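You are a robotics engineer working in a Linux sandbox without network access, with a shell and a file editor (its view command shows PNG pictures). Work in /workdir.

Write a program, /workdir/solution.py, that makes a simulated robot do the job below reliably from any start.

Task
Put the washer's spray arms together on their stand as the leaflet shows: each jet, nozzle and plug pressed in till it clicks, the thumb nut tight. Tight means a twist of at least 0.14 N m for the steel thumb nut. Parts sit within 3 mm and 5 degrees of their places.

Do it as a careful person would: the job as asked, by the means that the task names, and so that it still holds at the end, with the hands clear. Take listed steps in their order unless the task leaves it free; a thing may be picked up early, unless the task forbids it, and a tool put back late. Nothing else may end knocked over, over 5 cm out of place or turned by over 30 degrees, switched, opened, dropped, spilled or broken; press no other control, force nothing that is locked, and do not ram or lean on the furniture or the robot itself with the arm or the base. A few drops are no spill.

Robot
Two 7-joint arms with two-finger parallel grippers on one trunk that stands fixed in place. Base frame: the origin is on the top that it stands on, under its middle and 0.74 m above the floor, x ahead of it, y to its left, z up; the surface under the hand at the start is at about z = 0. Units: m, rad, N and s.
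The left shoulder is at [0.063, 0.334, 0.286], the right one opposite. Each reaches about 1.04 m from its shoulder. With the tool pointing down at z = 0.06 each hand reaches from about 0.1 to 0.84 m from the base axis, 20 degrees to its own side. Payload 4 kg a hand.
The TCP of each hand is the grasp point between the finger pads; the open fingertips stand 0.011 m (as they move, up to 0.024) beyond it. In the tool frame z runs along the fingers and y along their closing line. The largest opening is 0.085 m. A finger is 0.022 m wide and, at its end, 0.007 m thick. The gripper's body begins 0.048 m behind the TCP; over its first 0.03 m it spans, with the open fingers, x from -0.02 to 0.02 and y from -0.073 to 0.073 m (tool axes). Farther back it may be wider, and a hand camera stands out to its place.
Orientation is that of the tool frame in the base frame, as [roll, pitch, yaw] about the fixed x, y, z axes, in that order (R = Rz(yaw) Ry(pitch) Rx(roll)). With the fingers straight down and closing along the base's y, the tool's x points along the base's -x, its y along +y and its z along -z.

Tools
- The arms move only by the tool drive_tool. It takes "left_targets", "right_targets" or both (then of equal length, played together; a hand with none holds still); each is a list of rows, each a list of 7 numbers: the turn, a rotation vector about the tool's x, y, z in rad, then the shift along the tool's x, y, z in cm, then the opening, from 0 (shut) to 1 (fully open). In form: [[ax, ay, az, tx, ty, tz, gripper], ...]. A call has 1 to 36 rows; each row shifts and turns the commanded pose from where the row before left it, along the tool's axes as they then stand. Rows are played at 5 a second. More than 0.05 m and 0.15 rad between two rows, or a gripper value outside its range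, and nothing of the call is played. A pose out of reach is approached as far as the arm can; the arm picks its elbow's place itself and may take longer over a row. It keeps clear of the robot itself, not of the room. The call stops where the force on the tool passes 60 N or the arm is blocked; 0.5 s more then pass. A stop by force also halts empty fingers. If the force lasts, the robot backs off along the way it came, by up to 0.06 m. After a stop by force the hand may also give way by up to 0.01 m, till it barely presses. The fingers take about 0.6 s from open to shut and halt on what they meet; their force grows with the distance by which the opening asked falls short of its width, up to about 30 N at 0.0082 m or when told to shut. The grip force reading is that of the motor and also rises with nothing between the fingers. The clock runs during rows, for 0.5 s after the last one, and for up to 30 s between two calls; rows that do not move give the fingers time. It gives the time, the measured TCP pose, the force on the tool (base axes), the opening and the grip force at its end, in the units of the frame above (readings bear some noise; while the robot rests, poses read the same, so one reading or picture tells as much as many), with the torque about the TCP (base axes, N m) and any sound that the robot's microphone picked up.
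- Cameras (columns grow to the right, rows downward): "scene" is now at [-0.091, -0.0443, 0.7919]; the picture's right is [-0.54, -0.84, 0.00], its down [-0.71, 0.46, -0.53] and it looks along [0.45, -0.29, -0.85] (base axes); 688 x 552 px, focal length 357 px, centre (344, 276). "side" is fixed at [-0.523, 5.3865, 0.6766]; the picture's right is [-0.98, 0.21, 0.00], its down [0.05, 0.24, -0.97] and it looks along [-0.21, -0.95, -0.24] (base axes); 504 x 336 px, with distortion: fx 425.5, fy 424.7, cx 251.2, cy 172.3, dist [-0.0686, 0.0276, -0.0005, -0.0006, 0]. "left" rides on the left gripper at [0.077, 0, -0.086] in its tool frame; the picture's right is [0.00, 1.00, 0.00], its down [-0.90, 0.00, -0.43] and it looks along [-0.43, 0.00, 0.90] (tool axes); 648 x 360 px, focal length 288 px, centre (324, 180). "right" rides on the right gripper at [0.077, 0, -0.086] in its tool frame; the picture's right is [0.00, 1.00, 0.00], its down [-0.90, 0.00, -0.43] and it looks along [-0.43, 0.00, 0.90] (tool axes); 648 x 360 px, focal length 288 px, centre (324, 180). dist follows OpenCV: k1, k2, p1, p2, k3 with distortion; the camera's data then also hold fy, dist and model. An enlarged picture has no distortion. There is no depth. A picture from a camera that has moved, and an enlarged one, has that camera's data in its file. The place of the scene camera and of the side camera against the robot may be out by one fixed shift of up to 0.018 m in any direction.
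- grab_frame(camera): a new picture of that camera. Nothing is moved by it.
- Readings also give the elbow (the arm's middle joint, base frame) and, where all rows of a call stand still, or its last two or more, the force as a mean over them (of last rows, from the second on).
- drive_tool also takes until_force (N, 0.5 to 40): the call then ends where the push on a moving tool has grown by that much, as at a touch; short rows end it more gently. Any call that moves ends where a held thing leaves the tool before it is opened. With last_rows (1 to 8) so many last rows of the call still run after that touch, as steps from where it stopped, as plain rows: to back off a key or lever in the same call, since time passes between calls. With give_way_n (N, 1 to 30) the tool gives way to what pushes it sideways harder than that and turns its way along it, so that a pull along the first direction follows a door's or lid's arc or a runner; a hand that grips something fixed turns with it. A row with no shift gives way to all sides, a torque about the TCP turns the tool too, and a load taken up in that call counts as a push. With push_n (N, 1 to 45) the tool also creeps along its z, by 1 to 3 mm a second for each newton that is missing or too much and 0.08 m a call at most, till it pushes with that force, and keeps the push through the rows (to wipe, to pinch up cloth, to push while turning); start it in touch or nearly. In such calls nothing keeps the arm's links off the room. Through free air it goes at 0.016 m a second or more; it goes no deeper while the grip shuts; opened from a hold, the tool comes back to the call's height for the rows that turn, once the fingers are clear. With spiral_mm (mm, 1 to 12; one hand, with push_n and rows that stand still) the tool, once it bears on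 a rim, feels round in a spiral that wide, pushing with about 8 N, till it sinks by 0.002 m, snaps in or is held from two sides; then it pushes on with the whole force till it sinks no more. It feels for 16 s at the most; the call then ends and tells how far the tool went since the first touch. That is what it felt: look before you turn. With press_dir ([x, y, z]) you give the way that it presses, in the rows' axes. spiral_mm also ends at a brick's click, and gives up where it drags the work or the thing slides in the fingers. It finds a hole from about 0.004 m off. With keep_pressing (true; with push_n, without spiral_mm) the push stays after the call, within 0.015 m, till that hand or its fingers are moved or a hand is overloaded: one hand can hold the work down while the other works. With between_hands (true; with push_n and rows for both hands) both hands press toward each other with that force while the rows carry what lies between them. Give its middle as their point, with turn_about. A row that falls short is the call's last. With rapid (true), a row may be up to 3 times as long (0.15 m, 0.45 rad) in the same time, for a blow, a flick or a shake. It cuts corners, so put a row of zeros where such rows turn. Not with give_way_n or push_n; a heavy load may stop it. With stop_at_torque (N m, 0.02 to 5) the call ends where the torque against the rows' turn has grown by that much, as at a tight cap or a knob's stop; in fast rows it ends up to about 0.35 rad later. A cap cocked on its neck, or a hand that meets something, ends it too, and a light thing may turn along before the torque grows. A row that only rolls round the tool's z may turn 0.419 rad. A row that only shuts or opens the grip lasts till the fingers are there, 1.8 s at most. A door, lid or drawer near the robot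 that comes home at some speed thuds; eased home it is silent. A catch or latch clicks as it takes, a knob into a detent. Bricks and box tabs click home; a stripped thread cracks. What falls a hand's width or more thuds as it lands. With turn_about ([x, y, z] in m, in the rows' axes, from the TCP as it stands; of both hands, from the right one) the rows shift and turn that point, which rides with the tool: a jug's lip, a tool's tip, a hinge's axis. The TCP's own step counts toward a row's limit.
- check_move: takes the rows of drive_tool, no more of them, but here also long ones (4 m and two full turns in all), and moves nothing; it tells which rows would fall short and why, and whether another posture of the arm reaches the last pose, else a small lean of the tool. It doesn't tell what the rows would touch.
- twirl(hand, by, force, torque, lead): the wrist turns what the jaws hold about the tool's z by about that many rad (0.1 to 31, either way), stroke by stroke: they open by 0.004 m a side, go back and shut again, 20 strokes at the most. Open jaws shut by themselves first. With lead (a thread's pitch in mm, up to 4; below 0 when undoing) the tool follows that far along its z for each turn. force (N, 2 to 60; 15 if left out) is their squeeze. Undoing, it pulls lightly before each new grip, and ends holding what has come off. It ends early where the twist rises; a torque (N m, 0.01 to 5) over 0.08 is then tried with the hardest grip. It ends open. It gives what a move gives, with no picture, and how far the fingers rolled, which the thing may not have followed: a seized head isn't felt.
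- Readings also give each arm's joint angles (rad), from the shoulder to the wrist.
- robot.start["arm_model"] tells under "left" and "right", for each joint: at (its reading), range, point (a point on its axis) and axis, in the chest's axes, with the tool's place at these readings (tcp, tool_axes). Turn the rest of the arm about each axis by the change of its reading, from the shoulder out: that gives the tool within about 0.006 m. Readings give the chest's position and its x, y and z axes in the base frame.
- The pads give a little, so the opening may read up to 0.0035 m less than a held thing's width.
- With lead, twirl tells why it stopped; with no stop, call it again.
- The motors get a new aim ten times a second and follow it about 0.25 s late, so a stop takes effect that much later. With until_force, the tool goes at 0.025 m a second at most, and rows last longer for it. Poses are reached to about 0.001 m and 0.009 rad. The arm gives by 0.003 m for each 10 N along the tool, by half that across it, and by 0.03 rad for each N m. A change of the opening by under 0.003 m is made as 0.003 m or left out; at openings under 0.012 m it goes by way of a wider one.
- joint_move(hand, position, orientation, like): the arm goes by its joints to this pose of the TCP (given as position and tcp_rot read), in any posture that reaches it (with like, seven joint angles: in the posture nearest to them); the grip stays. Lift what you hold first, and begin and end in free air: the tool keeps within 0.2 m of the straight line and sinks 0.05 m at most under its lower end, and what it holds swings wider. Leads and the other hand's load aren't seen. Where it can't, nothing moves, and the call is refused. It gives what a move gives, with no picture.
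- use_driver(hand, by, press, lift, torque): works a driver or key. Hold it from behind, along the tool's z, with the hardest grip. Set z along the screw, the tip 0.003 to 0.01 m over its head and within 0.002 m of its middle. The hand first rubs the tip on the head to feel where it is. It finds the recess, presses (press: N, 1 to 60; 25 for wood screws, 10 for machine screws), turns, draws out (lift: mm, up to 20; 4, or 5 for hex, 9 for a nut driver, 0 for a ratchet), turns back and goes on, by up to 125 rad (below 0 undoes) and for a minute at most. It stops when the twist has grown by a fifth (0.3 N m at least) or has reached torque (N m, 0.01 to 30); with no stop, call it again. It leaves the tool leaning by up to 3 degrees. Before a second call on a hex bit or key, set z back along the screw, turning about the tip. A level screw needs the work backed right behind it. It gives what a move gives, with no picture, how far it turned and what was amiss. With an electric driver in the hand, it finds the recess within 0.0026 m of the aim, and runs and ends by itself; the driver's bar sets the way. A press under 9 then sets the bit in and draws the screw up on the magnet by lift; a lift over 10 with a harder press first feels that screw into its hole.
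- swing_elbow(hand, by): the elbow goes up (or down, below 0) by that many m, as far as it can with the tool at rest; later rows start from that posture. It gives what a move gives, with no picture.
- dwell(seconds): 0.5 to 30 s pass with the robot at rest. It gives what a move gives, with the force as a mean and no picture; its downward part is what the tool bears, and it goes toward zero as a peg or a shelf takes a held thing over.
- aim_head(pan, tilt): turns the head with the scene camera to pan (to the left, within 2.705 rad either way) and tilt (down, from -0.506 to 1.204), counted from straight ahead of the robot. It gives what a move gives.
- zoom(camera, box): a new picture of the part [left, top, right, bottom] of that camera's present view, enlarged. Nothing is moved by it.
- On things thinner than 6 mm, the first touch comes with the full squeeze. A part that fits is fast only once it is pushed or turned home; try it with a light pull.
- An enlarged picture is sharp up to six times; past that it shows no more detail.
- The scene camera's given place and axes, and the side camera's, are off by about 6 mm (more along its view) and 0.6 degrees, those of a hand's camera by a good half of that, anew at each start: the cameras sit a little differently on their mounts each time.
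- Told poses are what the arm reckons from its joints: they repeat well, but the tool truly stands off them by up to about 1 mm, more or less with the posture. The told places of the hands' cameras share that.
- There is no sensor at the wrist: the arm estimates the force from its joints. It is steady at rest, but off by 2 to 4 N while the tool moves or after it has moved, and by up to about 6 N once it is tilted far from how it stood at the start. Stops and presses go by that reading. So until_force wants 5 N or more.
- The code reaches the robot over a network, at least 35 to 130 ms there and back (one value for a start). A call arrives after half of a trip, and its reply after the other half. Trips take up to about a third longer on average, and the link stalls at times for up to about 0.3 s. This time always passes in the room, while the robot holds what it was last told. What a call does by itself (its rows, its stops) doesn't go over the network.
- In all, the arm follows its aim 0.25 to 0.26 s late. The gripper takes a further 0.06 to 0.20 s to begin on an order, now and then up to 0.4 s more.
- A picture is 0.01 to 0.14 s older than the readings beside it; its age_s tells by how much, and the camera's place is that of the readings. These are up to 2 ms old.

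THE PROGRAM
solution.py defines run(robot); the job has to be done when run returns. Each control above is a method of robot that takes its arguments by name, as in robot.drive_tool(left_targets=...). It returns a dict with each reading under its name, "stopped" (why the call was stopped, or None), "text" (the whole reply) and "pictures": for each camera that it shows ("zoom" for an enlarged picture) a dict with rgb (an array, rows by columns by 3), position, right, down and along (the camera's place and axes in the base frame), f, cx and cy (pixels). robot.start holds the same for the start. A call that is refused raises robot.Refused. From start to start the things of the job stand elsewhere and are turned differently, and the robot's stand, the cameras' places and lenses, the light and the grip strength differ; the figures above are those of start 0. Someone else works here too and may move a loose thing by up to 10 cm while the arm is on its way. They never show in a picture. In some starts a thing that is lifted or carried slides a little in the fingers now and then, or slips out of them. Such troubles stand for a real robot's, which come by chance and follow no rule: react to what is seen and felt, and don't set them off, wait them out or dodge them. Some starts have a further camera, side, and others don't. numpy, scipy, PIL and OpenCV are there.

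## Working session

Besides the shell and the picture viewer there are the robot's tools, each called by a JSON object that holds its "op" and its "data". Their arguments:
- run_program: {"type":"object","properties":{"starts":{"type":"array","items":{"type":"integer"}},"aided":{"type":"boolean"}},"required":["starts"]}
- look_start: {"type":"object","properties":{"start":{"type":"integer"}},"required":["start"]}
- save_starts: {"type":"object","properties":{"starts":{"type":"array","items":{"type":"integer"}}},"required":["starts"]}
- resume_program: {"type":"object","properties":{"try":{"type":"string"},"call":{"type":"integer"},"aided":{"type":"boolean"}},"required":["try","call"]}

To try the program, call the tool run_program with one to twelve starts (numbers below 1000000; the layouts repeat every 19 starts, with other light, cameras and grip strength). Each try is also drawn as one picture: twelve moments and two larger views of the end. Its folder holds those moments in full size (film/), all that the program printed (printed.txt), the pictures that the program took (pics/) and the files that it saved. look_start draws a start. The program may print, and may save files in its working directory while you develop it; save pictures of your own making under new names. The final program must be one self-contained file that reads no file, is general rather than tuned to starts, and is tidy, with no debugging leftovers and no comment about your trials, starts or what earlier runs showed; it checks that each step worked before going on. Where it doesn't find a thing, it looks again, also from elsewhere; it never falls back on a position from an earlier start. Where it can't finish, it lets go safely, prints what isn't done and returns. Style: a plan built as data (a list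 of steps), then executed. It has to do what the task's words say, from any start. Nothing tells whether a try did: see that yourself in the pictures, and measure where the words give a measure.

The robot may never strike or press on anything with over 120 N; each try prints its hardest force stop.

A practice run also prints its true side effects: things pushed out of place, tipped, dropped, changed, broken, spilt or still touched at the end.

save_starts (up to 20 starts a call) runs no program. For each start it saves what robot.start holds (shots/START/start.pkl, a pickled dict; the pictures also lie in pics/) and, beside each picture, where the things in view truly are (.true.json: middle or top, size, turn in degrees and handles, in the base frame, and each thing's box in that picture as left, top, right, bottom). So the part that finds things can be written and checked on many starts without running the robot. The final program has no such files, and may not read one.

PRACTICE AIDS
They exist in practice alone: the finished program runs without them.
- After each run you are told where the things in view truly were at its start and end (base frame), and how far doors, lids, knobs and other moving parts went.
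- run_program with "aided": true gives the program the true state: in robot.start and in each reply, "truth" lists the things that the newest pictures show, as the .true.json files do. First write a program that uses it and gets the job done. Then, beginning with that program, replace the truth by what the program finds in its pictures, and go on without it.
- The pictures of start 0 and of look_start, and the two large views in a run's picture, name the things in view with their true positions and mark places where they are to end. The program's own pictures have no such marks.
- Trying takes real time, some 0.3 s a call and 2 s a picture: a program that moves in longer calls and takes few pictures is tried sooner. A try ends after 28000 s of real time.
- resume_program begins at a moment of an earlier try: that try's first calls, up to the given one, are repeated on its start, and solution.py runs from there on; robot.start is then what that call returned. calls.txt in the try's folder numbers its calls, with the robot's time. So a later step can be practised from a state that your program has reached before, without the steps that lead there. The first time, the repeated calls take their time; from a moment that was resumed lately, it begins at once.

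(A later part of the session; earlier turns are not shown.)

```bash
cd /workdir && cat dev/stop.py && cat dev/hooks.py && cat dev/build.sh && cat dev/show.sh && wc -l src/* && ls
```

```text
STOP_AT = 2
# development hooks: log and state dumps
import pickle, time, io, builtins, traceback, os
np.set_printoptions(precision=1, suppress=True, linewidth=200)
STOP_AT = RESUME = ONLY = None
class _G: n = 0; log = None; robot = None; arms = []; truth = None; fitter = None; clock = 0; t0 = 0; cpu = 0; pic = -1
def LOG(*a):
    builtins.print('#%d %.0fs' % (_G.n, _G.clock), *a, file=_G.log); _G.log.flush()
def print(*a):
    builtins.print('#%d' % _G.n, *a); LOG('!!', *a)
class _Proxy:
    def __init__(s, r): s.r = r; s.start = r.start; s.Refused = r.Refused
    def __getattr__(s, name):
        def f(**k):
            try: r = getattr(s.r, name)(**k)
            except s.Refused as e: LOG('REFUSED', name, e); raise
            _G.n += 1; _G.clock = r.get('clock', _G.clock)
            if r.get('truth') is not None and r.get('pictures'): _G.truth = r['truth']
            if name == 'zoom': _G.pic += 1
            ex = [l for l in r['text'].split('\n') if not any(l.startswith(p) for p in ('clock', 'left_', 'right_', 'chest', 'head', 'right joints', 'left joints'))]
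            if name == 'check_move':
                if 'fall short' in r['text']: LOG('check', r['text'][:200])
            elif name != 'zoom' and (ex or name not in ('drive_tool', 'joint_move')): LOG('>>', name, {a: b for a, b in k.items() if 'targets' not in a}, ex)
            return r
        return f
class _P(pickle.Pickler):
    def persistent_id(s, o):
        if isinstance(o, Kind): return ('kind', o.name)
        if isinstance(o, type) and globals().get(o.__name__) is o and o.__name__ != 'Rotation': return ('cls', o.__name__)
        if isinstance(o, _Proxy) or isinstance(o, np.ndarray) and o.ndim == 3 and o.size > 100000: return ('none', 0)
def dump(tag, **state):
    with open('states.pkl', 'ab') as f: _P(f).dump(dict(tag=tag, n=_G.n, pic=_G.pic, truth=_G.truth, **state))
def bare(view):
    v = copy.copy(view); v.fields = {}; v.rgb = v.smooth = v.log = None; return v
def true_of(kind, p):
    T = [t for t in _G.truth or [] if t['name'].split()[-1] == kind.name.split()[-1] and (kind.form != 'bar' or kind.name in t['name'])]
    if not T: return ''
    t = min(T, key=lambda t: np.linalg.norm(t['centre'] - p)); return 'true %s tilt %s yaw %s' % ((np.array(t['centre']) - p) * 1000, t['tilt'], t['yaw'])
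def centre(kind, pose): return pose.out((0, 0, (kind.height + .006 * (kind is WASH_ARM) - kind.stem) / 2))
def wrap_(owner, name, after=None, before=None):
    old = owner[name] if isinstance(owner, dict) else getattr(owner, name)
    def new(*a, **k):
        if before: before(*a, **k)
        t = time.process_time(); r = old(*a, **k)
        if after: after(r, time.process_time() - t, *a, **k)
        return r
    if isinstance(owner, dict): owner[name] = new
    else: setattr(owner, name, new)
def pose_txt(p): y, l = yaw_and_lean(p); return '%s yaw %.0f lean %.0f' % (p.p * 1000, math.degrees(y), math.degrees(l))
def fit_txt(r): return 'sup %.2f seen %.2f size %.1f' % (r.support, r.seen, r.state[-1] * .7)
def _hold(r, t, arm, view, *x):
    d = arm.held.pose.inverse() * r.pose; k = arm.held.kind
    LOG('  hold pic', _G.pic, fit_txt(r), 'moved', (r.pose.p - arm.held.pose.p) * 1000, np.degrees(turn_of(r.pose.R @ arm.held.pose.R.T)), true_of(k, centre(k, arm.pose * r.pose)))
    dump('hold', view=bare(view), arm=arm, result=r)
def _seat(r, t, bench, view, seat):
    LOG('  seat pic', _G.pic, fit_txt(r), 'shift', (r.pose.p - seat.pose.p) * 1000, 'yaw %.2f' % math.degrees(wrap(r.pose.yaw - seat.pose.yaw)))
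    dump('seat', view=bare(view), bench=bench, seat=seat, result=r)
def _seated(r, t, bench, view, seat, most):
    LOG('  seated pic', _G.pic, fit_txt(r[0]), 'height %.1f' % (1000 * r[2]), 'tilt %.1f' % math.degrees(math.acos(min(1, r[0].pose.R[2, 2]))), true_of(seat.kind, centre(seat.kind, seat.pose)))
    dump('seated', view=bare(view), bench=bench, seat=seat, most=most, result=r)
wrap_(globals(), 'measure_hold', _hold); wrap_(globals(), 'measure_seat', _seat); wrap_(globals(), 'measure_seated', _seated)
wrap_(globals(), 'camera_mount', lambda r, t, p: LOG('mount', (r[0].p - CAMERA_MOUNT.p) * 1000, 'sup %.2f' % r[1]))
wrap_(Arm, 'look', lambda r, t, *a: setattr(r, 'pic', _G.pic))
def _take_in(s, kinds, focus=None): dump('survey', view=bare(s.view), bench=s.bench, focus=focus, kinds=kinds)
def _took(r, t, s, kinds, focus=None):
    extra = ''
    if focus:
        c = [x for x in s.bench.of_kind(focus.kind) if np.linalg.norm(x.middle - focus.middle) < .03]
        extra = ['m%.2f %s %s' % (x.merit, (x.middle - focus.middle) * 1000, true_of(x.kind, centre(x.kind, x.pose))) for x in c]
    LOG('  survey pic', _G.pic, '%.1fs' % t, 'loose', len(s.bench.loose), 'boards', len(s.bench.boards), extra)
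wrap_(Survey, 'take_in', _took, _take_in)
wrap_(Arm, 'travel', lambda r, t, a, goal, *x, **k: (t > 1.5 or not r or _G.far) and LOG(' travel', a.side, r, pose_txt(goal), '%.1fs' % t), lambda a, goal, *x, **k: setattr(_G, 'far', not a.pose.is_near(goal, .02, .2)))
wrap_(Arm, 'feel', lambda r, t, a, goal, *x: LOG(' feel short %.1f' % (1000 * r), 'F', a.force, 'w %.1f' % (1000 * a.width)))
_bd = Arm.bear_down
def _bear(a, point, course, steering):
    trace, p0 = [], a.measured().out(point)
    try:
        for sunk, load in _bd(a, point, course, steering):
            d = (a.measured().out(point) - p0) * 1000
            trace.append('%.1f:%.0f' % (1000 * sunk, load) + ('(%.1f,%.1f)' % tuple(d[:2]) if np.hypot(*d[:2]) > 1 else '')); yield sunk, load
    finally: LOG(' bear', a.side, ' '.join(trace[1:]))
Arm.bear_down = _bear
def _sl(a, goal, step=0):
    import sys
    f = sys._getframe(2)
    if f.f_code.co_name == 'press' and 'felt' in f.f_locals: LOG(' felt %.1f' % (1000 * f.f_locals['felt']))
wrap_(Arm, 'slide', None, _sl)
wrap_(Fitter, 'grip', lambda r, t, f, m: LOG(' gripped', m.thing.kind.name, m.grasp.style, 'cost %.2f' % m.cost, 'w %.1f' % (1000 * m.arm.width)))
wrap_(Fitter, 'lay_down', lambda r, t, f, a, b: LOG(' laid down', f.bench.stand.into(f.bench.loose[-1].middle) * 1000))
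wrap_(Planner, 'berths', lambda r, t, *a: LOG(' berths', len(r), '%.1fs' % t))
for _n in ('insert', 'thread'): wrap_(Fitter, _n, lambda r, t, *a: LOG(' lowered height', r and round(1000 * r, 1)))
wrap_(Fitter, 'sound', lambda r, t, f, a, s: LOG(' sound', r and a.pose.R[:, 1] @ (r.p - a.pose.p) * 1000, r and (r.p - a.pose.p) * 1000))
wrap_(Fitter, 'is_stuck', lambda r, t, f, a, s: LOG(' stuck', r))
wrap_(Fitter, 'twirl', lambda r, t, f, a, *x: LOG(' twirl', a.measured().p * 1000, a.joints, a.reading('elbow'), r['stopped']))
wrap_(Fitter, 'sweep', lambda r, t, f, m: LOG(' swept', m.thing.kind.name, m.way, pose_txt(m.pose)))
def _search(s, kind, count=1, near=None):
    LOG(' search', kind.name, count, near)
    if time.time() - _G.t0 > LIMIT: raise SystemExit
    if near is None:
        _G.full += 1
        if _G.full > FULL_SEARCHES: raise SystemExit
_G.full = 0; FULL_SEARCHES = 1
wrap_(Scout, 'search', None, _search)
def _step(job, step):
    f = _G.fitter = job.fitter; LOG('STEP', step.what, step.arguments[0][1:4] if step.action is Job.fit else '', 'real %.0f cpu %.0f' % (time.time() - _G.t0, time.process_time()))
    if step.action is Job.fit:
        dump('step', fitter=f, seat=job.seats[step.arguments[0]])
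        if STOP_AT is not None and len(f.bench.fitted) >= STOP_AT: raise SystemExit
    if time.time() - _G.t0 > LIMIT: raise SystemExit
LIMIT = 12000
wrap_(globals(), 'carry_out', None, _step)
def _leaflet(r, t, view):
    if r is not None and not hasattr(_G, 'leaf'):
        _G.leaf = 1; px = view.pixels((r.stand * r.leaflet).out(LEAFLET.creases[:, 0]))
        p = _G.robot.zoom(camera='scene', box=[float(x) for x in (*np.maximum(px.min(0) - 5, 0), *(px.max(0) + 5))])
        cv2.imwrite('leaflet.png', np.ascontiguousarray(p['pictures']['zoom']['rgb'][..., ::-1]))
wrap_(globals(), 'find_bench', _leaflet)
def _surveyed(r, t, s, wanted):
    b = s.bench; LOG('stand', b.stand.p * 1000, 'yaw %.2f' % math.degrees(b.stand.yaw), 'leaflet', b.leaflet.p * 1000)
    LOG('found', [(k.name.split()[-1], ['%.2f' % x.merit for x in b.of_kind(k)]) for k in KINDS]); dump('surveyed', scout=s)
    print('counts', [len(b.of_kind(k)) for k in KINDS], len(b.boards))
wrap_(Scout, 'survey', _surveyed)
class _U(pickle.Unpickler):
    def persistent_load(s, k): return None if k[0] == 'none' else globals()[k[1]] if k[0] == 'cls' else next(x for x in KINDS if x.name == k[1])
def _resume(robot):
    import glob
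    with open(glob.glob('/workdir/runs/%s*' % RESUME[0])[0] + '/states.pkl', 'rb') as f:
        while True:
            d = _U(f).load()
            if d['tag'] in ('step', 'surveyed') and d['n'] == RESUME[1]: break
    _G.pic = len(robot.start['pictures']) - 1 if 'zoom' in robot.start['pictures'] else -1
    _G.n = d['n']; old = d.get('fitter'); scout = old.scout if old else d['scout']
    for a in scout.arms: a.robot = robot
    job = Job.__new__(Job); job.robot, job.arms = robot, scout.arms
    job.scout = Scout(scout.bench, scout.arms); f = job.fitter = Fitter(scout.bench, scout.arms, job.scout)
    job.seats = {p: Thing(p.kind, f.bench.stand * flat_pose(p.x / 1000, p.y / 1000, p.yaw, p.z / 1000)) for p in LEAFLET_ORDER}
    job.scout.calibrate()
    for i, step in enumerate(s for s in PLAN if s.action is Job.fit):
        if (ONLY is None or i in ONLY) and not any(np.linalg.norm(job.seats[step.arguments[0]].pose.p - t.pose.p) < .001 for t in f.bench.fitted):
            if not carry_out(job, step): break
    carry_out(job, LAST_STEP)
_run = run
def run(robot):
    _G.log = open('log.txt', 'w'); _G.t0 = time.time()
    _G.robot = _Proxy(robot)
    try: _resume(_G.robot) if RESUME else _run(_G.robot)
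    except SystemExit: pass
    except Exception: LOG(traceback.format_exc()); raise
    finally: LOG('END real %.0f cpu %.0f' % (time.time() - _G.t0, time.process_time()))
#!/bin/bash
cd /workdir; python3 - "$@" <<'P'
import glob,sys
parts=[open(f).read().strip('\n') for f in sorted(glob.glob('src/*.py'))+sys.argv[1:]]
open('solution.py','w').write(parts[0]+'\n\n'+'\n\n\n'.join(parts[1:])+'\n')
P
python3 -c "import ast;ast.parse(open('/workdir/solution.py').read())"
#!/bin/bash
# compact log: show.sh run [extra grep -v pattern]
cut -c1-${W:-190} /workdir/runs/$1*/log.txt | grep -v "survey pic\|travel.*True\|berths\|${2:-XXXX}" | sed 's/ tilt [0-9]* yaw.*//; s/^\(#[0-9]*\) [0-9]*s/\1/; s/  */ /g'
    14 src/00_head.py
   108 src/10_geometry.py
   111 src/20_view.py
    98 src/30_solids.py
   106 src/32_shapes.py
   119 src/34_fit.py
   137 src/40_robot_model.py
   101 src/42_router.py
   155 src/50_parts.py
   100 src/52_bench.py
   187 src/54_detect.py
   265 src/60_arm.py
   100 src/62_grasps.py
   101 src/70_scout.py
   235 src/72_planner.py
    60 src/74_gauges.py
   407 src/80_fitter.py
   101 src/90_plan.py
  2505 total
dev
dump.py
pics
runs
shots
solution.py
src
start0
```

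```bash
cd /workdir && cat src/80_fitter.py
```

```text
# ---------------------------------------------------------------- handling the parts

TOUCH, PRESS = 8.0, 26.0
CATCH = 2000.0  # what a peg's catch resists with, in N for each m of depth
NUT_TORQUE, NUT_PITCH = 0.25, 1.25
HOME = 0.0035  # how high over its seat a picture may show a part that is home


class Fitter:
    """Takes parts, lays them down, and fits them."""

    def __init__(self, bench, arms, scout):
        self.bench, self.arms, self.scout = bench, arms, scout
        self.shunned = []
        self.placed = None
        self.clicks_before = self.misses = 0
        self.has_searched = False

    def planner(self, extra=()):
        return Planner(self.bench, self.arms, self.shunned, list(extra) + solids_of(filter(None, [self.placed])))

    @property
    def holder(self):
        return next((arm for arm in self.arms if arm.held), None)

    def approach(self, move, opening=None):
        """Go to a move's hover; a move to which there is no way is shunned from then on."""
        move.arm.take_turn()
        arrived = move.arm.travel(move.hover, opening, solids_of(filter(None, [self.placed])))
        arrived = arrived and move.arm.can_slide(move.pose)
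        if not arrived:
            self.shunned += [move] * 3
        return arrived

    def reach(self, choose, what):
        """Go to the hover of the best move to which there is a way."""
        for _ in range(8):
            move = choose()
            if move is None:
                break
            if self.approach(move, None if move.arm.held else move.opening):
                return move
        raise Setback(f"there is no way to {what}")

    # taking and laying down

    def fetch(self, choose, what):
        """Go to the part that `choose` names, look at it closely, and take it once the picture bears it out."""
        bench, fresh, looker = self.bench, [], None
        for _ in range(10):
            move = choose()
            if move is None:
                break
            arm, thing, before = move.arm, move.thing, list(bench.loose)
            is_confirmed = thing in fresh and arm is looker and arm.pose.is_near(move.hover, 0.02, 0.45)
            if not self.approach(move, move.opening):
                continue
            if not is_confirmed:
                self.scout.take_in([arm.look_at(thing.points, 0.03)], thing)
            elif move.grasp:
                return self.grip(move)
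            else:
                self.sweep(move)
            fresh, looker = [one for one in bench.loose if one not in before], arm
            count = sum(one.kind is thing.kind for one in before)
            if len(bench.of_kind(thing.kind)) < count:
                self.scout.search(thing.kind, count, thing.middle)
        raise Setback(f"there is no way to take {what}")

    def sweep(self, move):
        arm = move.arm
        if arm.feel(move.pose, TOUCH) > 0.004:
            self.give_up(move, f"the fingers met something by the {move.thing.kind.name}")
        self.bench.loose.remove(move.thing)
        arm.feel(move.pose.shifted(move.way), TOUCH)
        arm.slide(move.pose, 0.015)
        arm.slide(move.hover)

    def grip(self, move):
        arm, name = move.arm, move.thing.kind.name
        if arm.feel(move.pose, TOUCH) > 0.004:
            self.give_up(move, f"the fingers met something by the {name}")
        arm.set_grip(0.0)
        if not -0.0045 < arm.width - move.grasp.width < 0.003:
            arm.set_grip(move.opening)
            self.give_up(move, f"the fingers did not close on the {name}")
        arm.held, arm.opening, self.has_searched = held_by(move), move.grasp.width, False
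        self.bench.loose.remove(move.thing)
        arm.slide(arm.pose.shifted(0.03 * unit(move.hover.p - move.pose.p)), 0.015)
        return arm

    def give_up(self, move, reason):
        self.shunned.append(move)
        move.arm.slide(move.hover)
        raise Setback(reason)

    def lay_down(self, arm, berths):
        def choose():
            planner = self.planner()
            return planner.best(planner.layings(arm, arm.held, arm.opening, berths, arm.pose))

        move = self.reach(choose, f"lay down the {arm.held.kind.name}")
        arm.feel(move.pose, TOUCH)
        arm.held = None
        self.bench.loose.append(move.thing)
        arm.set_grip(move.opening)
        arm.slide(move.hover)

    def take(self, seat):
        """Get a part for a seat into a hand that can fit it; by way of the table where it lies awkwardly."""
        bench, kind = self.bench, seat.kind

        @functools.lru_cache(maxsize=1)
        def berths():
            return self.planner().berths(seat, self.holder.pose.p if self.holder else bench.of_kind(kind)[0].middle)

        def choose():
            planner, things = self.planner(), bench.of_kind(kind)
            direct = planner.direct_pick(things, seat)
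            least = min((cost for cost in planner.seat_costs.values() if cost is not None), default=0.0)
            if not things or direct and direct.cost < least + (4.0 if kind.form == "bar" else 2.6):
                return direct
            return (planner.shifting_pick(things, berths()) or direct) if direct else planner.way_out(things, berths())

        for _ in range(4):
            if not self.has_searched and choose() is None:
                self.has_searched = True
                self.scout.search(kind, len(bench.of_kind(kind)) + 1)
            if not bench.of_kind(kind):
                raise Setback(f"no {kind.name} is to be seen")
            arm, planner = self.fetch(choose, f"the {kind.name}"), self.planner()
            if planner.best(planner.seatings(arm, arm.held, arm.opening, seat)):
                return arm
            self.lay_down(arm, berths())
        raise Setback(f"the {kind.name} cannot be held so that it fits")

    # fitting

    def sight(self, arm, seat, screen=()):
        """Take a picture of the held part and its seat, and note how the part lies in the fingers.
        Gives the view and the seat's pose in it, which is None unless both showed well."""
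        mouth = seat.pose.p + UP * (0.0 if seat.kind.form == "peg" else seat_hover(seat) - 0.04)
        view = arm.look_at(np.vstack([arm.pose.out(arm.held.points), mouth]), 0.009)
        hold = measure_hold(arm, view, screen)
        if hold.support > 0.3:
            arm.held = Thing(seat.kind, hold.pose)
        view.screen = arm.screen()
        shown = measure_seat(self.bench, view, seat)
        return view, shown.pose if hold.support > 0.3 and shown.support > 0.25 else None

    def line_up(self, arm, seat):
        """Bring the held part over its seat, till a picture of both shows it there. Gives the move that is left."""
        kind, error, shown = seat.kind, Pose(), None
        for _ in range(8):
            planner = self.planner()
            move = planner.best(planner.seatings(arm, arm.held, arm.opening, seat))
            if move is None:
                break
            move = move._replace(pose=error * move.pose, hover=error * move.hover)
            is_lined_up = shown and arm.pose.is_near(move.hover, 0.002, 0.02 if kind.form == "bar" else 0.05)
            if not self.approach(move):
                continue
            if is_lined_up:
                return move
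            shown = self.sight(arm, seat)[1]
            if shown:
                turned = about_z(wrap(shown.yaw - seat.pose.yaw) * (kind.form == "bar"))
                error = Pose(shown.p, turned) * Pose(-seat.pose.p)
            else:
                self.shunned.append(move)
        raise Setback(f"the {kind.name} could not be lined up")

    def push_course(self, seat, depth, straighten=0.0):
        """Where the head of a peg that is `depth` in its hole has to go sideways under a push: onto the hole's axis,
        and outward as a spray arm tips over its saddle."""
        outward = (seat.pose.p - self.bench.stand.p) * LEVEL
        distance, _, saddle_height = np.array(SADDLES[seat.kind is NOZZLE][:3]) / 1000
        lever, height = np.linalg.norm(outward) - distance - SADDLE_HALF, seat.pose.p[2] + 0.019 - saddle_height

        def course(gone, load):
            dip = gone - max(min(load / CATCH, 0.7 * seat.kind.stem) - depth, 0.0) - 0.0004
            tilt = np.clip(dip / lever, 0.0, 0.09) if lever > 0.015 else 0.0
            return straighten * min(load / 6, 1.0) + tilt * height * unit(outward)

        return course

    def sound(self, arm, seat):
        """With the held peg's tip resting on the spray arm, a picture leaves no doubt about its distance.
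        Gives the tool's pose that has the tip in the hole's mouth, or None."""
        with arm.under_load():
            view, shown = self.sight(arm, seat)
            tool = arm.pose
        if shown is None:
            return None
        tip = (tool * arm.held.pose).out((0.0, 0.0, -seat.kind.stem))
        on_arm = view.on_plane(view.pixels(tip), shown.p[2])
        arm.held = Thing(seat.kind, arm.held.pose.shifted(tool.R.T @ (on_arm - tip)))
        return tool.shifted(shown.p - on_arm) if np.linalg.norm(shown.p - on_arm) < 0.008 else None

    def insert(self, arm, move, seat):
        """Set the held peg down on its hole's rim to find the way in, and push it in till it sticks.
        Gives its height over the seat, or None."""
        kind, gap = seat.kind, 0.0015
        mouth = move.hover.shifted(0.0035 * unit(move.hover.R[:, 1] * LEVEL) - HOVER_GAP * UP)
        for attempt in range(4):
            arm.move([arm.pose.at_height(mouth.p[2] + gap + 0.002), mouth.raised(gap + 0.002), mouth.raised(gap)])
            for sunk, load in arm.bear_down(arm.held.middle, self.push_course(seat, 0.0), 0.0):
                is_on_rim = load > 3.5 and sunk - gap < (0.0005 if attempt else 0.004)
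                if is_on_rim or load > 11.5 or sunk - gap > 0.009 or self.clicks > self.clicks_before:
                    break
            if not is_on_rim:
                return max(kind.stem + gap - sunk, kind.stem - load / CATCH) if self.is_stuck(arm, seat) else None
            mouth = self.sound(arm, seat)
            if mouth is None:
                break
        return None

    def is_stuck(self, arm, seat):
        """Tell from a picture whether the held peg stands upright in its hole."""
        with arm.under_load():
            shown = self.sight(arm, seat, solids_of(self.bench.fitted))[1]
            peg = arm.pose * arm.held.pose
        return shown is not None and peg.R[2, 2] > 0.98 and np.linalg.norm((peg.p - shown.p) * LEVEL) < 0.004

    def thread(self, arm, move, seat):
        """Lower the held part on the spindle, till it is so low that it may be let go. Gives its height, or None."""
        kind = seat.kind
        for offset in (0.0, 0.0016, -0.0016):
            aside = offset * heading(yaw_and_lean(move.pose)[0])
            arm.slide(arm.pose.at_height(move.hover.p[2] - 0.012))
            arm.slide(move.hover.shifted(aside - 0.015 * UP))
            for _ in range(1 if kind is NUT else 2):
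                arm.feel(move.pose.shifted(aside * (kind is NUT)), TOUCH, 0.002 if kind is NUT else 0.005)
                height = seat_hover(seat) + arm.measured().p[2] + arm.drift[2] - move.hover.p[2]
                if height < (0.0065 if kind.form == "bar" else 0.0115):
                    return height
        return None

    def put(self, arm, seat):
        """Leave the held part in its hole or on the spindle."""
        kind, self.clicks_before = seat.kind, self.clicks
        move = self.line_up(arm, seat)
        height = (self.insert if kind.form == "peg" else self.thread)(arm, move, seat)
        if height is None:
            arm.slide(arm.pose.at_height(move.hover.p[2]))
            self.shunned.append(move)
            raise Setback(f"the {kind.name} does not go in")
        self.placed, arm.held = Thing(kind, seat.pose.raised(max(height, 0.0))), None
        arm.set_grip(move.opening)
        arm.slide(arm.pose.at_height(move.hover.p[2] + 0.012 * (kind.form == "peg")))

    def gauge(self, arm, seat):
        """Look at the placed part; gives its pose as it shows, the seat's, and how high it stands over its seat.
        It counts as lost once it has not shown from three sides."""
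        kind = seat.kind
        most = kind.stem + 0.002 if kind.form == "peg" else 0.016
        view = arm.look_at(np.vstack([seat.points, seat.points + most * UP]), 0.018)
        result, shown, height = measure_seated(self.bench, view, seat, most)
        if result.support * min(1.0, result.seen / 0.3) > 0.35:
            self.placed, self.misses = Thing(kind, seat.pose.raised(max(height, 0.0))), 0
            return result.pose, shown, height
        toppled = kind.form == "peg" and measure_toppled(view, seat)
        if toppled and toppled.support > 0.45:
            self.pull_out(Thing(kind, toppled.pose), seat)
            raise Setback(f"the {kind.name} has keeled over")
        self.shunned += [Move(0.0, arm, Pose(arm.pose.p, about_z(angle) @ arm.pose.R).raised(-0.015), None, 0.0)
                         for angle in np.linspace(-0.5, 0.5, 7)]
        self.misses += 1
        if self.misses == 3:
            self.placed, self.misses, self.shunned = None, 0, []
            self.scout.search(kind, len(self.bench.of_kind(kind)) + 1, seat.pose.p)
        raise Setback(f"the {kind.name} does not show in its place")

    def pull_out(self, thing, seat):
        """Take back a part that sits askew in its hole or on the spindle."""
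        self.placed = None
        self.bench.loose.append(thing)
        berths = self.planner().berths(seat, seat.pose.p)
        self.grip(self.reach(lambda: self.planner().shifting_pick([thing], berths), f"take out the {thing.kind.name}"))

    def press(self, seat):
        """Press the placed peg with the shut fingers till it clicks; where it binds, rock it under the load.
        Tells whether it has clicked and feels home."""
        def choose():
            planner = self.planner()
            return planner.best(planner.presses(self.placed))

        move, crown = self.reach(choose, f"press the {seat.kind.name}"), (0.0, 0.0, seat.kind.height)
        arm, planned, has_clicked = move.arm, self.placed.pose.out(crown), self.clicks > self.clicks_before
        peg, shown, height = self.gauge(arm, seat)
        straighten = np.clip((shown.p - peg.out(crown)) * LEVEL, -0.002, 0.002)
        touch = move.pose.shifted(peg.out(crown) - planned).raised(-0.002)
        arm.move([touch.raised(0.005), touch.raised(0.003)])
        course = self.push_course(seat, seat.kind.stem - height, straighten)
        tip = move.pose.into(planned + 0.002 * UP)
        for sunk, load in arm.bear_down(tip, course, 0.6):
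            is_done = load > 7 if has_clicked else self.clicks > self.clicks_before
            if is_done or load > PRESS or sunk > height + 0.013:
                break
        pressed = arm.pose
        for radius in (0.0015, 0.003, 0.0045):
            if self.clicks == self.clicks_before and load > PRESS:
                arm.move([pressed.shifted(radius * heading(angle)) for angle in YAWS[::2]] + [pressed])
        felt = arm.measured().out(tip)[2] + arm.drift[2] - shown.out(crown)[2]
        arm.slide(touch.raised(0.026), 0.015)
        return self.clicks > self.clicks_before and felt < 0.0025

    def twirl(self, arm, place, by):
        """Turn the nut for some strokes, with the tool set upright at a place."""
        arm.slide(Pose(place, tool_axes(yaw_and_lean(arm.pose)[0])), 0.015)
        reply = arm.call("twirl", hand=arm.side, by=by, force=20.0, torque=NUT_TORQUE * (1 if by > 0 else 3),
                         lead=math.copysign(NUT_PITCH, by))
        arm.resume()
        arm.grip = arm.opening = arm.width
        return reply

    def tighten(self, seat):
        """Turn the placed nut till it goes no further under the torque. Tells whether it is then home."""
        move = self.reach(lambda: self.planner().best(self.planner().turnings(seat)), "turn the thumb nut")
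        arm, is_tight = move.arm, False
        place = move.pose.p + (self.gauge(arm, seat)[1].p - seat.pose.p) * LEVEL
        for _ in range(8):
            reply = self.twirl(arm, place, 31.0)
            is_tight = "torque asked" in (reply["stopped"] or "") and reply.get("fingers rolled", 0.0) < 1.5
            if is_tight:
                break
        arm.slide(arm.pose.at_height(move.hover.p[2]))
        if self.gauge(arm, seat)[-1] < HOME:
            return is_tight
        self.undo(arm, place, seat)
        return False

    def undo(self, arm, place, seat):
        """Turn back a nut that has stuck on its way down, and take it off."""
        for _ in range(4):
            self.twirl(arm, place + 0.004 * UP, -31.0)
            if arm.width < 2 * NUT.radius + 0.003:
                self.placed, arm.grip = None, 0.0
                arm.held = Thing(NUT, Pose((0.0, 0.0, fingertip(arm.width)), TOOL_DOWN))
                break
        arm.slide(arm.pose.at_height(place[2] + 0.04), 0.015)

    def check(self, seat, arm):
        """Tell from a picture whether the placed part is home on the spindle; if not, take it back."""
        arm = arm or self.reach(lambda: self.planner().best(self.planner().viewings(seat)), f"see the {seat.kind.name}").arm
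        pose, _, height = self.gauge(arm, seat)
        if height > HOME:
            self.pull_out(Thing(seat.kind, pose), seat)
        return height <= HOME

    @property
    def clicks(self):
        return sum(arm.clicks for arm in self.arms)

    def fit_part(self, seat):
        kind, arm = seat.kind, None
        self.recover(seat, is_due=True)
        if self.placed is None:
            arm = self.take(seat)
            self.put(arm, seat)
        if not (self.press(seat) if kind.form == "peg" else self.tighten(seat) if kind is NUT else self.check(seat, arm)):
            raise Setback(f"the {kind.name} is not home")
        self.placed, self.shunned = None, []
        self.bench.fitted.append(seat)

    def recover(self, seat, is_due=False):
        """Empty the hands after a setback. A part that was due and was lost by its seat may have dropped onto it."""
        arm = self.holder
        if arm is None:
            return
        part = Thing(arm.held.kind, arm.pose * arm.held.pose)
        arm.set_grip(0.0)
        if arm.width > 0.003:
            is_on_spindle = np.linalg.norm((part.pose.p - self.bench.stand.p) * LEVEL) < 0.012
            arm.slide(arm.pose.raised(max(0.015, (SPINDLE_TOP + 0.02 - part.foot) * is_on_spindle)), 0.015)
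            self.lay_down(arm, self.planner().berths(Thing(part.kind, seat.pose), part.middle))
            return
        print(f"the {part.kind.name} has slipped from the fingers")
        arm.held, arm.opening = None, 0.0
        if is_due and np.linalg.norm((part.pose.p - seat.pose.p) * LEVEL) < 0.012:
            self.placed = seat
        else:
            self.scout.search(part.kind, len(self.bench.of_kind(part.kind)) + 1, part.middle)

    def let_go(self, seat):
        """Empty the hands for good: at a berth, or else on whatever lies below."""
        try:
            self.recover(seat)
        except Setback:
            arm = self.holder
            if arm is not None:
                arm.feel(arm.pose.at_height(0.0), TOUCH)
                arm.held = None
                arm.set_grip(arm.opening + 0.01)
                arm.slide(arm.pose.raised(0.04))

    def free(self, seat, future):
        """Move away the parts for a seat that the solids yet to come would shut in."""
        def shut_in():
            return self.planner(future).shut_in(seat.kind)

        self.recover(seat)
        for _ in self.bench.of_kind(seat.kind):
            if shut_in():
                berths = self.planner(future).berths(seat, shut_in()[0].middle)
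                arm = self.fetch(lambda: self.planner().way_out(shut_in(), berths), f"the {seat.kind.name}")
                self.lay_down(arm, berths)
```

```bash
cd /workdir && cat src/90_plan.py src/70_scout.py && echo 'STOP_AT = None' > dev/stop.py && dev/build.sh dev/hooks.py dev/stop.py && wc solution.py
```

```text
# ---------------------------------------------------------------- the job

# A part, and its seat in the stand's frame: x, y and z in mm, and its turn.
Place = namedtuple("Place", "kind x y z yaw", defaults=(0.0,))

LEAFLET_ORDER = [
    Place(RING, 0, 0, 24),
    Place(WASH_ARM, 0, 0, 34, math.pi / 2),
    *[Place(kind, 0, side * y, 52) for kind, y in ((BLUE_JET, 55), (BLUE_JET, 90), (ORANGE_JET, 122), (PLUG, 154))
      for side in (1, -1)],
    Place(SLEEVE, 0, 0, 58),
    Place(RINSE_ARM, 0, 0, 80),
    *[Place(NOZZLE, side * x, 0, 96) for x in (58, 106) for side in (1, -1)],
    Place(BUSH, 0, 0, 96),
    Place(NUT, 0, 0, 104),
]


class Job:
    """The things that a step of the plan can do. Each raises a Setback if it has not worked."""

    def __init__(self, robot):
        self.robot, readings = robot, dict(robot.start)
        self.arms = [Arm(robot, side, readings) for side in ("left", "right")]
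        for arm, other in zip(self.arms, self.arms[::-1]):
            arm.other = other
        self.head_pans = itertools.cycle((None, 0.0, -0.6, 0.6))
        self.scout = self.fitter = self.seat = None
        self.seats = {}

    def find_stand(self):
        pan, picture = next(self.head_pans), self.robot.start["pictures"]["scene"]
        if pan is not None:
            self.arms[0].call("aim_head", pan=pan, tilt=0.95)
            picture = self.arms[0].call("grab_frame", camera="scene")["pictures"]["scene"]
        screen = Solids([solid for arm in self.arms for solid in arm.body() + [arm.foot]])
        bench = find_bench(View(picture, told_pose(picture), screen))
        if bench is None:
            raise Setback("the head's camera does not show the stand")
        for arm in self.arms:
            arm.take_bench(bench)
        self.scout = Scout(bench, self.arms)
        if not self.scout.place_stand():
            raise Setback("the hands' cameras do not show the stand")
        self.fitter = Fitter(bench, self.arms, self.scout)
        for place in LEAFLET_ORDER:
            pose = flat_pose(place.x / 1000, place.y / 1000, place.yaw, place.z / 1000)
            self.seats[place] = Thing(place.kind, bench.stand * pose)

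    def find_parts(self):
        self.scout.survey([place.kind for place in LEAFLET_ORDER])
        self.scout.calibrate()

    def make_room(self, kind):
        seats = list(self.seats.values())
        last = max(number for number, seat in enumerate(seats) if seat.kind is kind)
        self.seat = seats[last]
        self.fitter.free(self.seat, solids_of(seats[:last]))

    def fit(self, place):
        self.seat = self.seats[place]
        self.fitter.fit_part(self.seat)

    def withdraw(self):
        if self.fitter is None:
            return
        self.fitter.let_go(self.seat)
        for arm in sorted(self.arms, key=lambda arm: arm.pose.p[2]):
            if not (arm.park() or arm.travel(arm.pose.at_height(0.3))):
                raise Setback(f"the {arm.side} arm finds no way out of the work")


Step = namedtuple("Step", "what action arguments attempts is_needed", defaults=((), 4, True))

PLAN = [
    Step("find the stand", Job.find_stand, attempts=8),
    Step("find the parts", Job.find_parts),
    *[Step(f"keep the {kind.name} within reach", Job.make_room, (kind,), is_needed=False) for kind in KINDS[3:]],
    *[Step(f"fit the {place.kind.name}", Job.fit, (place,), attempts=12) for place in LEAFLET_ORDER],
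]
LAST_STEP = Step("take the hands away", Job.withdraw)


def carry_out(job, step):
    """Try a step till it works. Tells whether it did."""
    for _ in range(step.attempts):
        try:
            step.action(job, *step.arguments)
            return True
        except Setback as setback:
            print(f"{step.what}: {setback}")
    return False


def run(robot):
    job, undone = Job(robot), list(PLAN)
    while undone and (carry_out(job, undone[0]) or not undone[0].is_needed):
        undone.pop(0)
    if not carry_out(job, LAST_STEP):
        undone.append(LAST_STEP)
    print("Not done: " + "; ".join(step.what for step in undone) if undone else "The spray arms are put together.")
# ---------------------------------------------------------------- looking round

SURVEY_BOXES = ((0, 0, 396, 220), (252, 0, 648, 220))


class Scout:
    """Takes the hands' cameras over the bench, and notes what they show."""

    def __init__(self, bench, arms):
        self.bench, self.arms = bench, arms
        self.kinds = KINDS

    def outlooks(self, arms, points, height, twist):
        """Poses in which a camera looks down from a height, each with its arm and the points that it would show."""
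        pitch = height / 3.6
        targets = np.unique(np.round(points[:, :2] / pitch), axis=0) * pitch
        fixed = self.bench.furniture() + [arm.foot for arm in self.arms]
        for arm in arms:
            for_hand, for_links = arm.obstacles(other_at=arm.other.home)
            for target, yaw in itertools.product(targets, twist + np.arange(8) * math.pi / 4):
                axes = tool_axes(yaw, 0.27)
                pose = Pose((*(target - 0.06 * height * heading(yaw)[:2]), height) - axes @ CAMERA_MOUNT.p, axes)
                if arm.ease(pose, for_links) > 0.3 and hand_gap(pose, arm.opening, for_hand) > 0.02:
                    eye, (u, v) = pose.out(CAMERA_MOUNT.p), arm.frame_pixels(pose, points).T
                    shown = (np.abs(u - FRAME[0] / 2) < 260) & (v > 22) & (v < 198)
                    if shown.any():
                        shown[shown] = ~Solids(fixed + arm.link_solids(pose)).hide(eye, points[shown], 0.012)
                        yield arm, pose, shown

    def views_of(self, points, height, twist=0.0, least=0.008, arms=None):
        """Go from outlook to outlook, the most telling first, till the points are seen; yields the views of each."""
        outlooks, unseen = list(self.outlooks(arms or self.arms, points, height, twist)), np.ones(len(points), bool)

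        def worth(outlook):
            arm, pose, shown = outlook
            distance, angle = arm.pose.apart(pose)
            return np.sum(shown & unseen) / (1 + 0.4 * distance + 0.08 * angle + 0.3 * (not arm.other.is_parked))

        while outlooks:
            outlooks.sort(key=worth)
            arm, pose, shown = outlooks.pop()
            if np.sum(shown & unseen) <= least * len(points):
                return
            arm.take_turn()
            if not arm.travel(pose):
                outlooks = [o for o in outlooks if o[0] is not arm or not o[1].is_near(pose, 0.15, 0.4)]
                continue
            if not arm.is_calibrated and not arm.held:
                arm.calibrate()
            if arm.is_calibrated:
                unseen &= ~shown
                yield [arm.look(box) for box in SURVEY_BOXES]

    def area(self, low=WORK_AREA[0], high=WORK_AREA[1], cell=0.04):
        """Points spread over a part of the work place, but for those under the furniture."""
        points = self.bench.stand.out(Chart(np.add(low, cell / 2), high, cell).points(0.01).reshape(-1, 3))
        solids = Solids(self.bench.furniture() + [arm.foot for arm in self.arms])
        return points[(solids.distances(points).min(0) > 0) & self.bench.holds(points)]

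    def place_stand(self):
        """Measure the stand with a hand's camera. Tells whether that worked."""
        bench = self.bench
        for twist in (0.0, 0.4):
            for views in self.views_of(self.area(-PLATE_HALF, PLATE_HALF), 0.43, twist):
                starts = scan(STAND, [bench.stand], views, (0.036, 0.036, 0), 0.003, count=3)
                stand = best_fit(STAND, starts, views, freedom((0.01, 0.01, 0.0002), (0.0003, 0.0003, 0.03)))
                if stand.support > 0.3 and stand.seen > 0.6:
                    bench.stand = flat_pose(*stand.pose.p[:2], stand.pose.yaw)
                    return True
        return False

    def take_in(self, views, focus=None):
        for view in views:
            Survey(view, self.bench).take_in(self.kinds, focus)

    def survey(self, wanted):
        """Look over the work place; its rim only if parts are still missing."""
        for low, high in ((WORK_AREA[0] + 0.09, WORK_AREA[1] - 0.11), WORK_AREA):
            for views in self.views_of(self.area(low, high), 0.45, least=0.025):
                self.take_in(views)
            if all(len(self.bench.of_kind(kind)) >= wanted.count(kind) for kind in wanted):
                return

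    def calibrate(self):
        """See to it that the camera of each arm is calibrated, over the bench."""
        for arm in self.arms:
            if not arm.is_calibrated:
                self.take_in(next(self.views_of(self.area(), 0.36, arms=[arm]), []))

    def search(self, kind, count=1, near=None):
        """Look round a place, or else everywhere, from other sides and closer by, till so many loose parts of a kind
        are known."""
        rounds = [(self.area(), 0.42, 0.4), (self.area(cell=0.03), 0.28, 0.0), (self.area(cell=0.03), 0.33, 0.4)]
        if near is not None:
            middle = self.bench.stand.into(near)[:2]
            rounds = [(self.area(middle - 0.14, middle + 0.14, 0.02), 0.36, 0.0)]
        for points, height, twist in rounds:
            for views in self.views_of(points, height, twist):
                self.take_in(views)
                if len(self.bench.of_kind(kind)) >= count:
                    return
  2689  16324 137306 solution.py
```

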